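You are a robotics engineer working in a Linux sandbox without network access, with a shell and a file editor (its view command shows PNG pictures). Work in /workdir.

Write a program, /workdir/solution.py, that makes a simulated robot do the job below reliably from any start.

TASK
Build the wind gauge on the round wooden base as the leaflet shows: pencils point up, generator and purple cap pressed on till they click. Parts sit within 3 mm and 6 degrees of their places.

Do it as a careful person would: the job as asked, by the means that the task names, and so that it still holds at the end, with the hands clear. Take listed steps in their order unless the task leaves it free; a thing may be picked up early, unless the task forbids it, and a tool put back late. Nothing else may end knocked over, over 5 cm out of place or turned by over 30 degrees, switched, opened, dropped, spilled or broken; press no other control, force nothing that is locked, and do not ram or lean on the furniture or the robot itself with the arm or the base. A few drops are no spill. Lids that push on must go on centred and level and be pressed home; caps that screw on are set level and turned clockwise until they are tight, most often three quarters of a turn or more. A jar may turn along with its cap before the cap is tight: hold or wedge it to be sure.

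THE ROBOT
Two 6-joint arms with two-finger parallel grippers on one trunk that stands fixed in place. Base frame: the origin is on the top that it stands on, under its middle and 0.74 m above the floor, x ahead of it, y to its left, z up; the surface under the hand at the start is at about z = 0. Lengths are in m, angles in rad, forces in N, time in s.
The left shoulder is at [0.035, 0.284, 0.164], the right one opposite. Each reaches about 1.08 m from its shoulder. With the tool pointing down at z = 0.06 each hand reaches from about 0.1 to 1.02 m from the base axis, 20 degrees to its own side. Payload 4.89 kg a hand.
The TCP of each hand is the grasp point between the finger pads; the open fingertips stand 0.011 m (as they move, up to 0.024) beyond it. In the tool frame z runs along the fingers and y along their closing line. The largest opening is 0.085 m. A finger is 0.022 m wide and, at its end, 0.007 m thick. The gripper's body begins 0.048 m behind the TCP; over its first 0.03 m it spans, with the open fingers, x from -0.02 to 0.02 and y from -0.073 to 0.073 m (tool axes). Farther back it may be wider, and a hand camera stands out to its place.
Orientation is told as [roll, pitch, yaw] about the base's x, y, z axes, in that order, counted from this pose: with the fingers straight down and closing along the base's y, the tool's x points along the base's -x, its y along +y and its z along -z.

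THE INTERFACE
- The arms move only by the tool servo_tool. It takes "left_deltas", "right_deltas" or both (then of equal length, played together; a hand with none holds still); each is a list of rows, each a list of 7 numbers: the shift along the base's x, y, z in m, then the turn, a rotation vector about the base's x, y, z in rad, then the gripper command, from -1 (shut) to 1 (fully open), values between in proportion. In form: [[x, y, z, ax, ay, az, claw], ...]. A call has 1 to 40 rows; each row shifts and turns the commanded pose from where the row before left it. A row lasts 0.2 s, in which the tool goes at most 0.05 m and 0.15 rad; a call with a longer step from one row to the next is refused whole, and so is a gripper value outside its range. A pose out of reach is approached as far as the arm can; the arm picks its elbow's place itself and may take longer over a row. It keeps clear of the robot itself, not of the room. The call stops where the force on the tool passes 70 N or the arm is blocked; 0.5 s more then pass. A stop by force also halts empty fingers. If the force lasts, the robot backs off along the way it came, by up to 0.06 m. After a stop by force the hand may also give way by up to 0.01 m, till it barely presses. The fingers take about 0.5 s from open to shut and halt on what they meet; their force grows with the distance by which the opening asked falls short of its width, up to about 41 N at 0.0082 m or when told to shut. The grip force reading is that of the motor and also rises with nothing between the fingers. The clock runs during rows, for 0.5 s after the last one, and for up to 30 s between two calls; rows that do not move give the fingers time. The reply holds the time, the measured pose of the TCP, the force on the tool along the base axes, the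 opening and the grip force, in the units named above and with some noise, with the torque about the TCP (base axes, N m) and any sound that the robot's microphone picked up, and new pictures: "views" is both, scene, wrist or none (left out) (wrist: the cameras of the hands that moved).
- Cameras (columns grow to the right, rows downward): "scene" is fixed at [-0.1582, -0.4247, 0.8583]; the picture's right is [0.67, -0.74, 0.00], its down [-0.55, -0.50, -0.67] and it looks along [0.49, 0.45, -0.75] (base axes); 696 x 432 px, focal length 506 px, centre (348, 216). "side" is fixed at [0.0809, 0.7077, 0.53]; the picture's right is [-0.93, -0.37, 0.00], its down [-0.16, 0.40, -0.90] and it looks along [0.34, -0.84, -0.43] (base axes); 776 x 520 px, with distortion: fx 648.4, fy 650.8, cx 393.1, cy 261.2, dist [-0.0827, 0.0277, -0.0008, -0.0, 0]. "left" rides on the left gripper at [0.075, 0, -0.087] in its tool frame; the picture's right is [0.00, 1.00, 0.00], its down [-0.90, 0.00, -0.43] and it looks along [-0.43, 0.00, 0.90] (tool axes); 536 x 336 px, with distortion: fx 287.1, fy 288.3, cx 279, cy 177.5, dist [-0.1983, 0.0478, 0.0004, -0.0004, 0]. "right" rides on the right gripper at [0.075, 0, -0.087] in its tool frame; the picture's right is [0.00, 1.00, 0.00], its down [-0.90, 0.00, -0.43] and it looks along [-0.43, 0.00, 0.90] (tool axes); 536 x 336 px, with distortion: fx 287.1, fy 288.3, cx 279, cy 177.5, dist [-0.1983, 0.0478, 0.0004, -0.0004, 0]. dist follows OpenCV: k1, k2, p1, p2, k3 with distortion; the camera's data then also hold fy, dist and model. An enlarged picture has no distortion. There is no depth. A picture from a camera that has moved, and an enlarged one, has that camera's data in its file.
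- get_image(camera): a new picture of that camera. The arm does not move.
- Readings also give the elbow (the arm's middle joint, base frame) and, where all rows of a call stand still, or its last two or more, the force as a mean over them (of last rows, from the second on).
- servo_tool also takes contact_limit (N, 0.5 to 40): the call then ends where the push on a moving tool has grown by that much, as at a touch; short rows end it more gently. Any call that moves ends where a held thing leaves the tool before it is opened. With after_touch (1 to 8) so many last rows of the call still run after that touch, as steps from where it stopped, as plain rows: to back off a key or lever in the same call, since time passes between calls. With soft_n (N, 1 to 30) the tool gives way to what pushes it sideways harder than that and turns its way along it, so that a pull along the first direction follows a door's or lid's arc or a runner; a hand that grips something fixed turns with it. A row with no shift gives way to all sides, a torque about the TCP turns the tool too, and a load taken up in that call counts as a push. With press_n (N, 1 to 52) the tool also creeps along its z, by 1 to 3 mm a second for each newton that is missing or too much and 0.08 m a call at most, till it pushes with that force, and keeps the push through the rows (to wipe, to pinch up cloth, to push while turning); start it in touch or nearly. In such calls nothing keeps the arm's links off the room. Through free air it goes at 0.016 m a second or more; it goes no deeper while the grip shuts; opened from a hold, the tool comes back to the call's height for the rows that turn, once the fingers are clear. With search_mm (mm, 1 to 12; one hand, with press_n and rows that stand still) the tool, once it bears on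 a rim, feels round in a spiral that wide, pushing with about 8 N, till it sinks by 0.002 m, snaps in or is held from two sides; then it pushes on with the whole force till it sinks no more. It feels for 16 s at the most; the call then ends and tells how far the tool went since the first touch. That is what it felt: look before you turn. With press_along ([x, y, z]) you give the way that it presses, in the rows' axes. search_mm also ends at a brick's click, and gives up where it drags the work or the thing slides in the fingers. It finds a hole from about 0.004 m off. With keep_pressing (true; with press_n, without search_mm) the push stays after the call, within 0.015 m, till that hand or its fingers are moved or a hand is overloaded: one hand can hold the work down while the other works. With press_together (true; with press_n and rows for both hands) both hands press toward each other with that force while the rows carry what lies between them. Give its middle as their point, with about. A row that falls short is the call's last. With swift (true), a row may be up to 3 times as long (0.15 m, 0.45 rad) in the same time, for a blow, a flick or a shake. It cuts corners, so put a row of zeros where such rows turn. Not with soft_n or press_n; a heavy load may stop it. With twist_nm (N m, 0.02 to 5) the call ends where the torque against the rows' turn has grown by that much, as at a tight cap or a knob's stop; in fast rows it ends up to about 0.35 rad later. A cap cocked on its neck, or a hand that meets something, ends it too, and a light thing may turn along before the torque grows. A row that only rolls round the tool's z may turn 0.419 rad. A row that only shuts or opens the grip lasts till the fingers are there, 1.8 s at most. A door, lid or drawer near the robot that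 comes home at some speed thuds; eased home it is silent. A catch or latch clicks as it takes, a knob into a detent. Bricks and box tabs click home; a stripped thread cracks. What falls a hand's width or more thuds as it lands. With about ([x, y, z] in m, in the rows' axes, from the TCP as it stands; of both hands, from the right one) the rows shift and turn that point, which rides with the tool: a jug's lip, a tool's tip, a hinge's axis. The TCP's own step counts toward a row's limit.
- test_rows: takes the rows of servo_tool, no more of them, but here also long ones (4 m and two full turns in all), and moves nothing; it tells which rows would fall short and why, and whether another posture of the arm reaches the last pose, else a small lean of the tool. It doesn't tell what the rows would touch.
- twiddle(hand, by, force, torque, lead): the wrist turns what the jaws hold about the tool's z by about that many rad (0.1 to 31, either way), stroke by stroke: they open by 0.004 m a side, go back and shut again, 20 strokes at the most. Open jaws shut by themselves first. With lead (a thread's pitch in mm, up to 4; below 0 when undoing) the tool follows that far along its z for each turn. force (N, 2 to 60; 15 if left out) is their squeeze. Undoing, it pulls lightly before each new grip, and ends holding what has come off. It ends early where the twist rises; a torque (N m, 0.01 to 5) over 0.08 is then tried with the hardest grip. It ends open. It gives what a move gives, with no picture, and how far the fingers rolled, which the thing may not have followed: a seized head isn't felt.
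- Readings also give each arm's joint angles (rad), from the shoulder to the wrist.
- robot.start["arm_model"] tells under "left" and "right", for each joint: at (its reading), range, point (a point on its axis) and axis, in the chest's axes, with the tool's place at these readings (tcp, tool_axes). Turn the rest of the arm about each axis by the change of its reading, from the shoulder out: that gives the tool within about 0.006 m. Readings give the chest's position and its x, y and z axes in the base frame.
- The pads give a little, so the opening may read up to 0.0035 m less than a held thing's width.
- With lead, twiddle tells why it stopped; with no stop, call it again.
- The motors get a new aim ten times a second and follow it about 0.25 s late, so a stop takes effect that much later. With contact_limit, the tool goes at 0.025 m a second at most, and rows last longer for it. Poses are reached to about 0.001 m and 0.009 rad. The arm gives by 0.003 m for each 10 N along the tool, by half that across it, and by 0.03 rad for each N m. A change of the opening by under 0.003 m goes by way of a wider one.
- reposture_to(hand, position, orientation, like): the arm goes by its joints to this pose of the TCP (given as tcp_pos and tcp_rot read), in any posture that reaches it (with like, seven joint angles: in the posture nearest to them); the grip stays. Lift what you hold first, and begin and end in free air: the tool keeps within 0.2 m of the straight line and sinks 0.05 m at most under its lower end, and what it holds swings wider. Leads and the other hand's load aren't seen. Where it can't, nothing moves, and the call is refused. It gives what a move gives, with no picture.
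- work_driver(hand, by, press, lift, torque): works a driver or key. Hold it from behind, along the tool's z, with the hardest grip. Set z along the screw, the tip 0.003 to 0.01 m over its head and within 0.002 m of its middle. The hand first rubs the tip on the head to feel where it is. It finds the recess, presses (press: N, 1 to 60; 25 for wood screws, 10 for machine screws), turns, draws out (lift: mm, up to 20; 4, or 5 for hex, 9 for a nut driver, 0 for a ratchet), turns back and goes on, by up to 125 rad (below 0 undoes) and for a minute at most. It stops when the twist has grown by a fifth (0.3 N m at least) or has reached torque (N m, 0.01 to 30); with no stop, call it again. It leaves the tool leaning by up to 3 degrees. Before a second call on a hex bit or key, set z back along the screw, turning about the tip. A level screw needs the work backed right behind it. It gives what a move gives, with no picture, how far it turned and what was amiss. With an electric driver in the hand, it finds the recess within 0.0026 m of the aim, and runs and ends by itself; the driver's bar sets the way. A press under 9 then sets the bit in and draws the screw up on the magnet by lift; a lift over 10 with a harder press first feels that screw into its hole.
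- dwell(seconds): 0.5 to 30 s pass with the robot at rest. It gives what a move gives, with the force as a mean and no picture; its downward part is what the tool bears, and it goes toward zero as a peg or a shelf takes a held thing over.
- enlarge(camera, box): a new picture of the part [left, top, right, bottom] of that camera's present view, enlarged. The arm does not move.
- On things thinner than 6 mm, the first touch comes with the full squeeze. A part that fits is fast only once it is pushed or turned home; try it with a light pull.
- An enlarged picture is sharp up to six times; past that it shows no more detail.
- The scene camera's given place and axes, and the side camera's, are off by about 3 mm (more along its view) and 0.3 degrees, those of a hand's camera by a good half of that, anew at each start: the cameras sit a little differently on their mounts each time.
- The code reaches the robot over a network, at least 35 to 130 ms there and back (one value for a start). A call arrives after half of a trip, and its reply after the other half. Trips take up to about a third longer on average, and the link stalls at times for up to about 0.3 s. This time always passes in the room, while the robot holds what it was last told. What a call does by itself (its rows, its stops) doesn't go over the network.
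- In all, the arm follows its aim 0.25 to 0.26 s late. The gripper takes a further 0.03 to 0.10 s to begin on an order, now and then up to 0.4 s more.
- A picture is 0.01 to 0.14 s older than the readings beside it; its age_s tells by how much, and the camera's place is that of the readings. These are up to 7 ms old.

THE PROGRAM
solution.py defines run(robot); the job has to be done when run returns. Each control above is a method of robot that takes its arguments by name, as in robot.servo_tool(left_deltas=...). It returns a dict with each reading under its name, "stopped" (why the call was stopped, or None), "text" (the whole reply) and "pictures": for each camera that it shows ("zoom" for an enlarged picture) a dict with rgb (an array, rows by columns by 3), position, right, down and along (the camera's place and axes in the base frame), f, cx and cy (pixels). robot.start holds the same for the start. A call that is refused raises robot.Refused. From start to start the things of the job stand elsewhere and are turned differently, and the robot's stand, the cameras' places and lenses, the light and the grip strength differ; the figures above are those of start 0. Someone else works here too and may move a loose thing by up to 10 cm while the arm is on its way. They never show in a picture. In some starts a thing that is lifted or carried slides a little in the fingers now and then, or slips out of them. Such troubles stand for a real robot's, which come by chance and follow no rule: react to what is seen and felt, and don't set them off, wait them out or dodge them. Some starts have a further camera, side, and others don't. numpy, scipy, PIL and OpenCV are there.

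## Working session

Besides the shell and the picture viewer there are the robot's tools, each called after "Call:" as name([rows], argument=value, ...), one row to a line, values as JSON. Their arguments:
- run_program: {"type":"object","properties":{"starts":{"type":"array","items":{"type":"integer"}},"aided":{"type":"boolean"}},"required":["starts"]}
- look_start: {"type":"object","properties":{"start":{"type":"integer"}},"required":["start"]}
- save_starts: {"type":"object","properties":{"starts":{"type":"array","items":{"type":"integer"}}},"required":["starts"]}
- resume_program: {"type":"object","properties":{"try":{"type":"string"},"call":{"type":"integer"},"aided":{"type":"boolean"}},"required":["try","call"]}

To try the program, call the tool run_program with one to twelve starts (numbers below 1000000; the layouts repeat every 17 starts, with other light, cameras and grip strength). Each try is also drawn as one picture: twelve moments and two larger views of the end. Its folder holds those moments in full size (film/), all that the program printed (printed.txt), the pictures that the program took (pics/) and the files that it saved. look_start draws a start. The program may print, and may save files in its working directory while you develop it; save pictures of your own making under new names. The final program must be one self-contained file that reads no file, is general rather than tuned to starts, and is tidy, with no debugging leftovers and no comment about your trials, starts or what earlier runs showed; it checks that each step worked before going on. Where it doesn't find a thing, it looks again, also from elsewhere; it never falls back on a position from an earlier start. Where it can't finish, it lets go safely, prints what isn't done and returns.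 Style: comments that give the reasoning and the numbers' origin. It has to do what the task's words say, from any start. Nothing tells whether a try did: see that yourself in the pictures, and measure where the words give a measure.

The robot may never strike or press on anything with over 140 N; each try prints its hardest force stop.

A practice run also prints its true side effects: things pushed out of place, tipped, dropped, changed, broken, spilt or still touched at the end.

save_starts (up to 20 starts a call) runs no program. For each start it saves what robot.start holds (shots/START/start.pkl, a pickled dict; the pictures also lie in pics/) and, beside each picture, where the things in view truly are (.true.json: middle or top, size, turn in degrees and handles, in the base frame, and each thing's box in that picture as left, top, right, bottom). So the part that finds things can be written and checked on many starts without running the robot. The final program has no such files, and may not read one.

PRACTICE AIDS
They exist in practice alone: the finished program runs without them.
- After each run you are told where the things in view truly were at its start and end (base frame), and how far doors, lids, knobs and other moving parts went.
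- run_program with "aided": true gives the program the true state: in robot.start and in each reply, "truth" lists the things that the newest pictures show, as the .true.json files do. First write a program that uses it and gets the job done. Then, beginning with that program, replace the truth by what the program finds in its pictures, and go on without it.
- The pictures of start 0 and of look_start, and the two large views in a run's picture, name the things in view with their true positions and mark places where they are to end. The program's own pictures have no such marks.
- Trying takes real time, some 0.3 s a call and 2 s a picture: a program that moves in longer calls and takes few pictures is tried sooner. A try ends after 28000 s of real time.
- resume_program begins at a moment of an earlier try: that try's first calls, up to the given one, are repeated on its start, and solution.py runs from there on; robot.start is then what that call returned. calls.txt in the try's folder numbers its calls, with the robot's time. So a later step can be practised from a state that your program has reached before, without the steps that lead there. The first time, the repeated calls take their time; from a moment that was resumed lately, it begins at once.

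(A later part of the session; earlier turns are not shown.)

View /tmp/o.png

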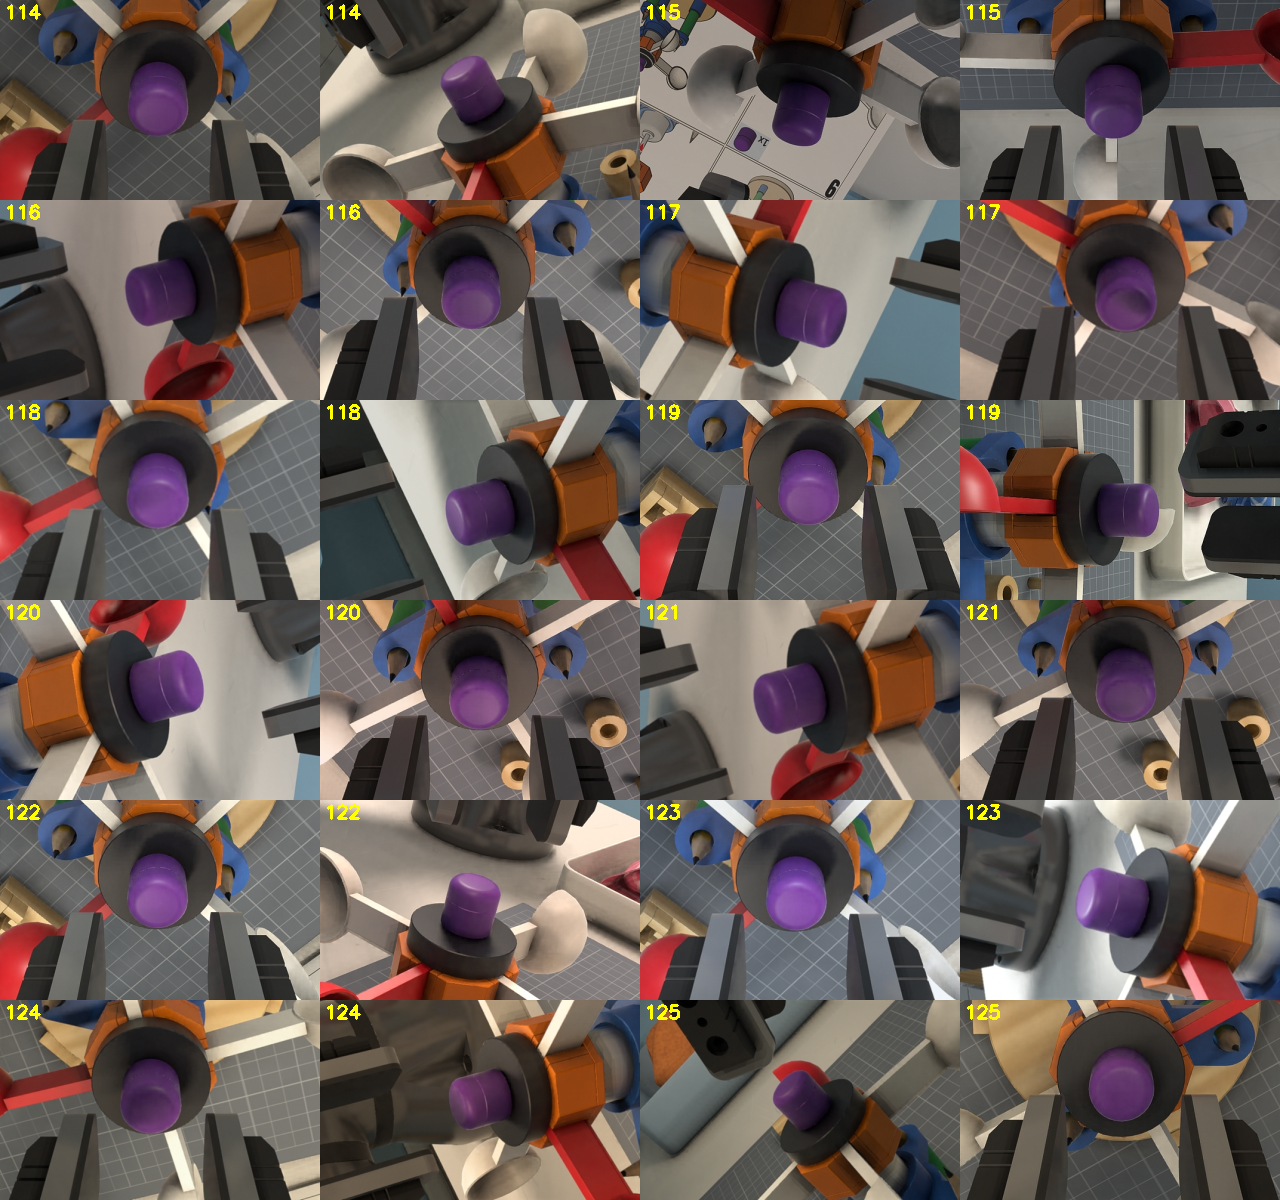

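View /workdir/runs/034_start125/film.png

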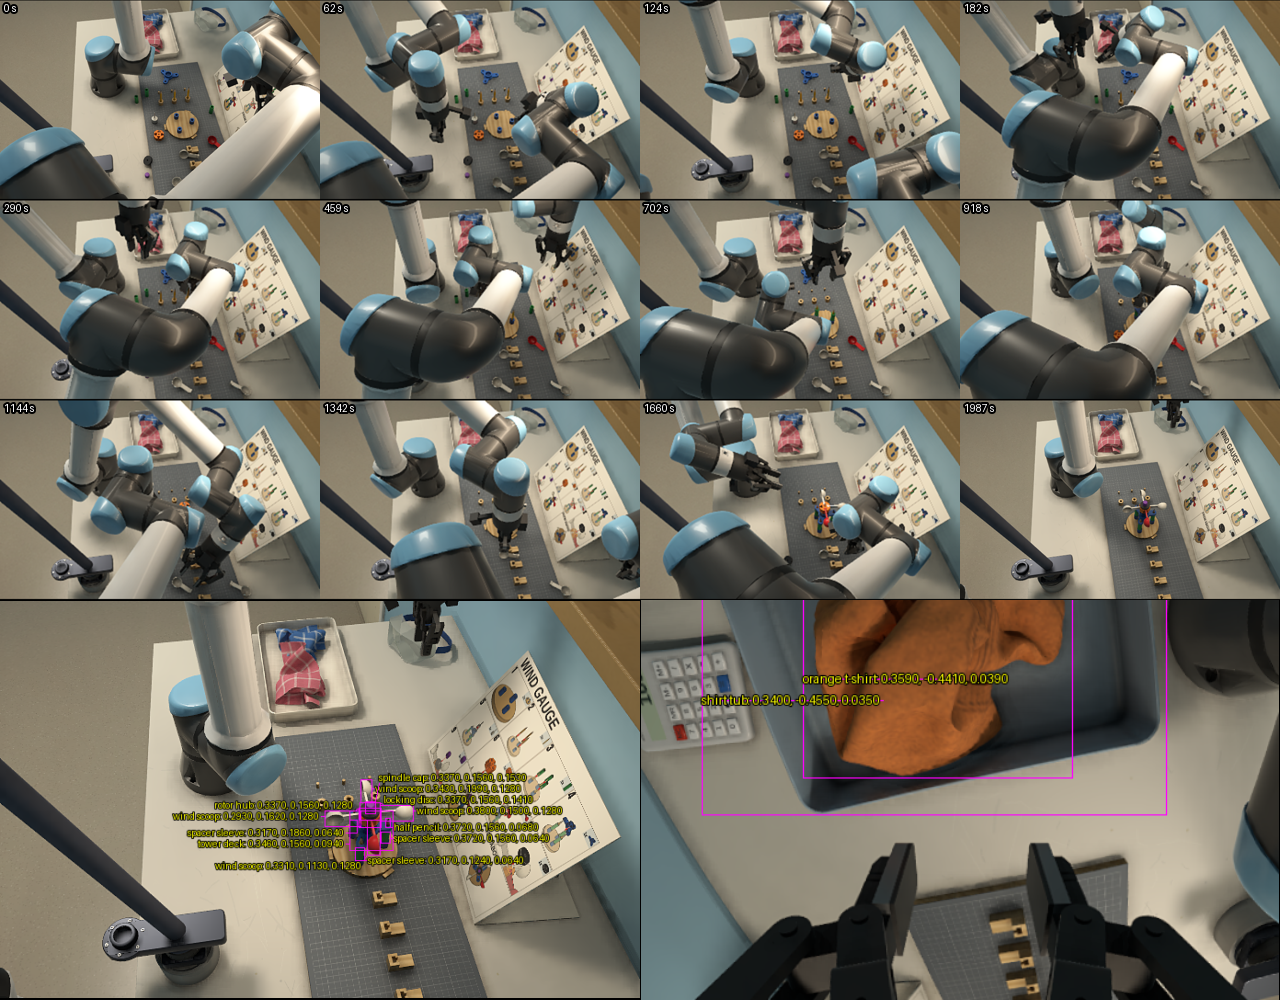

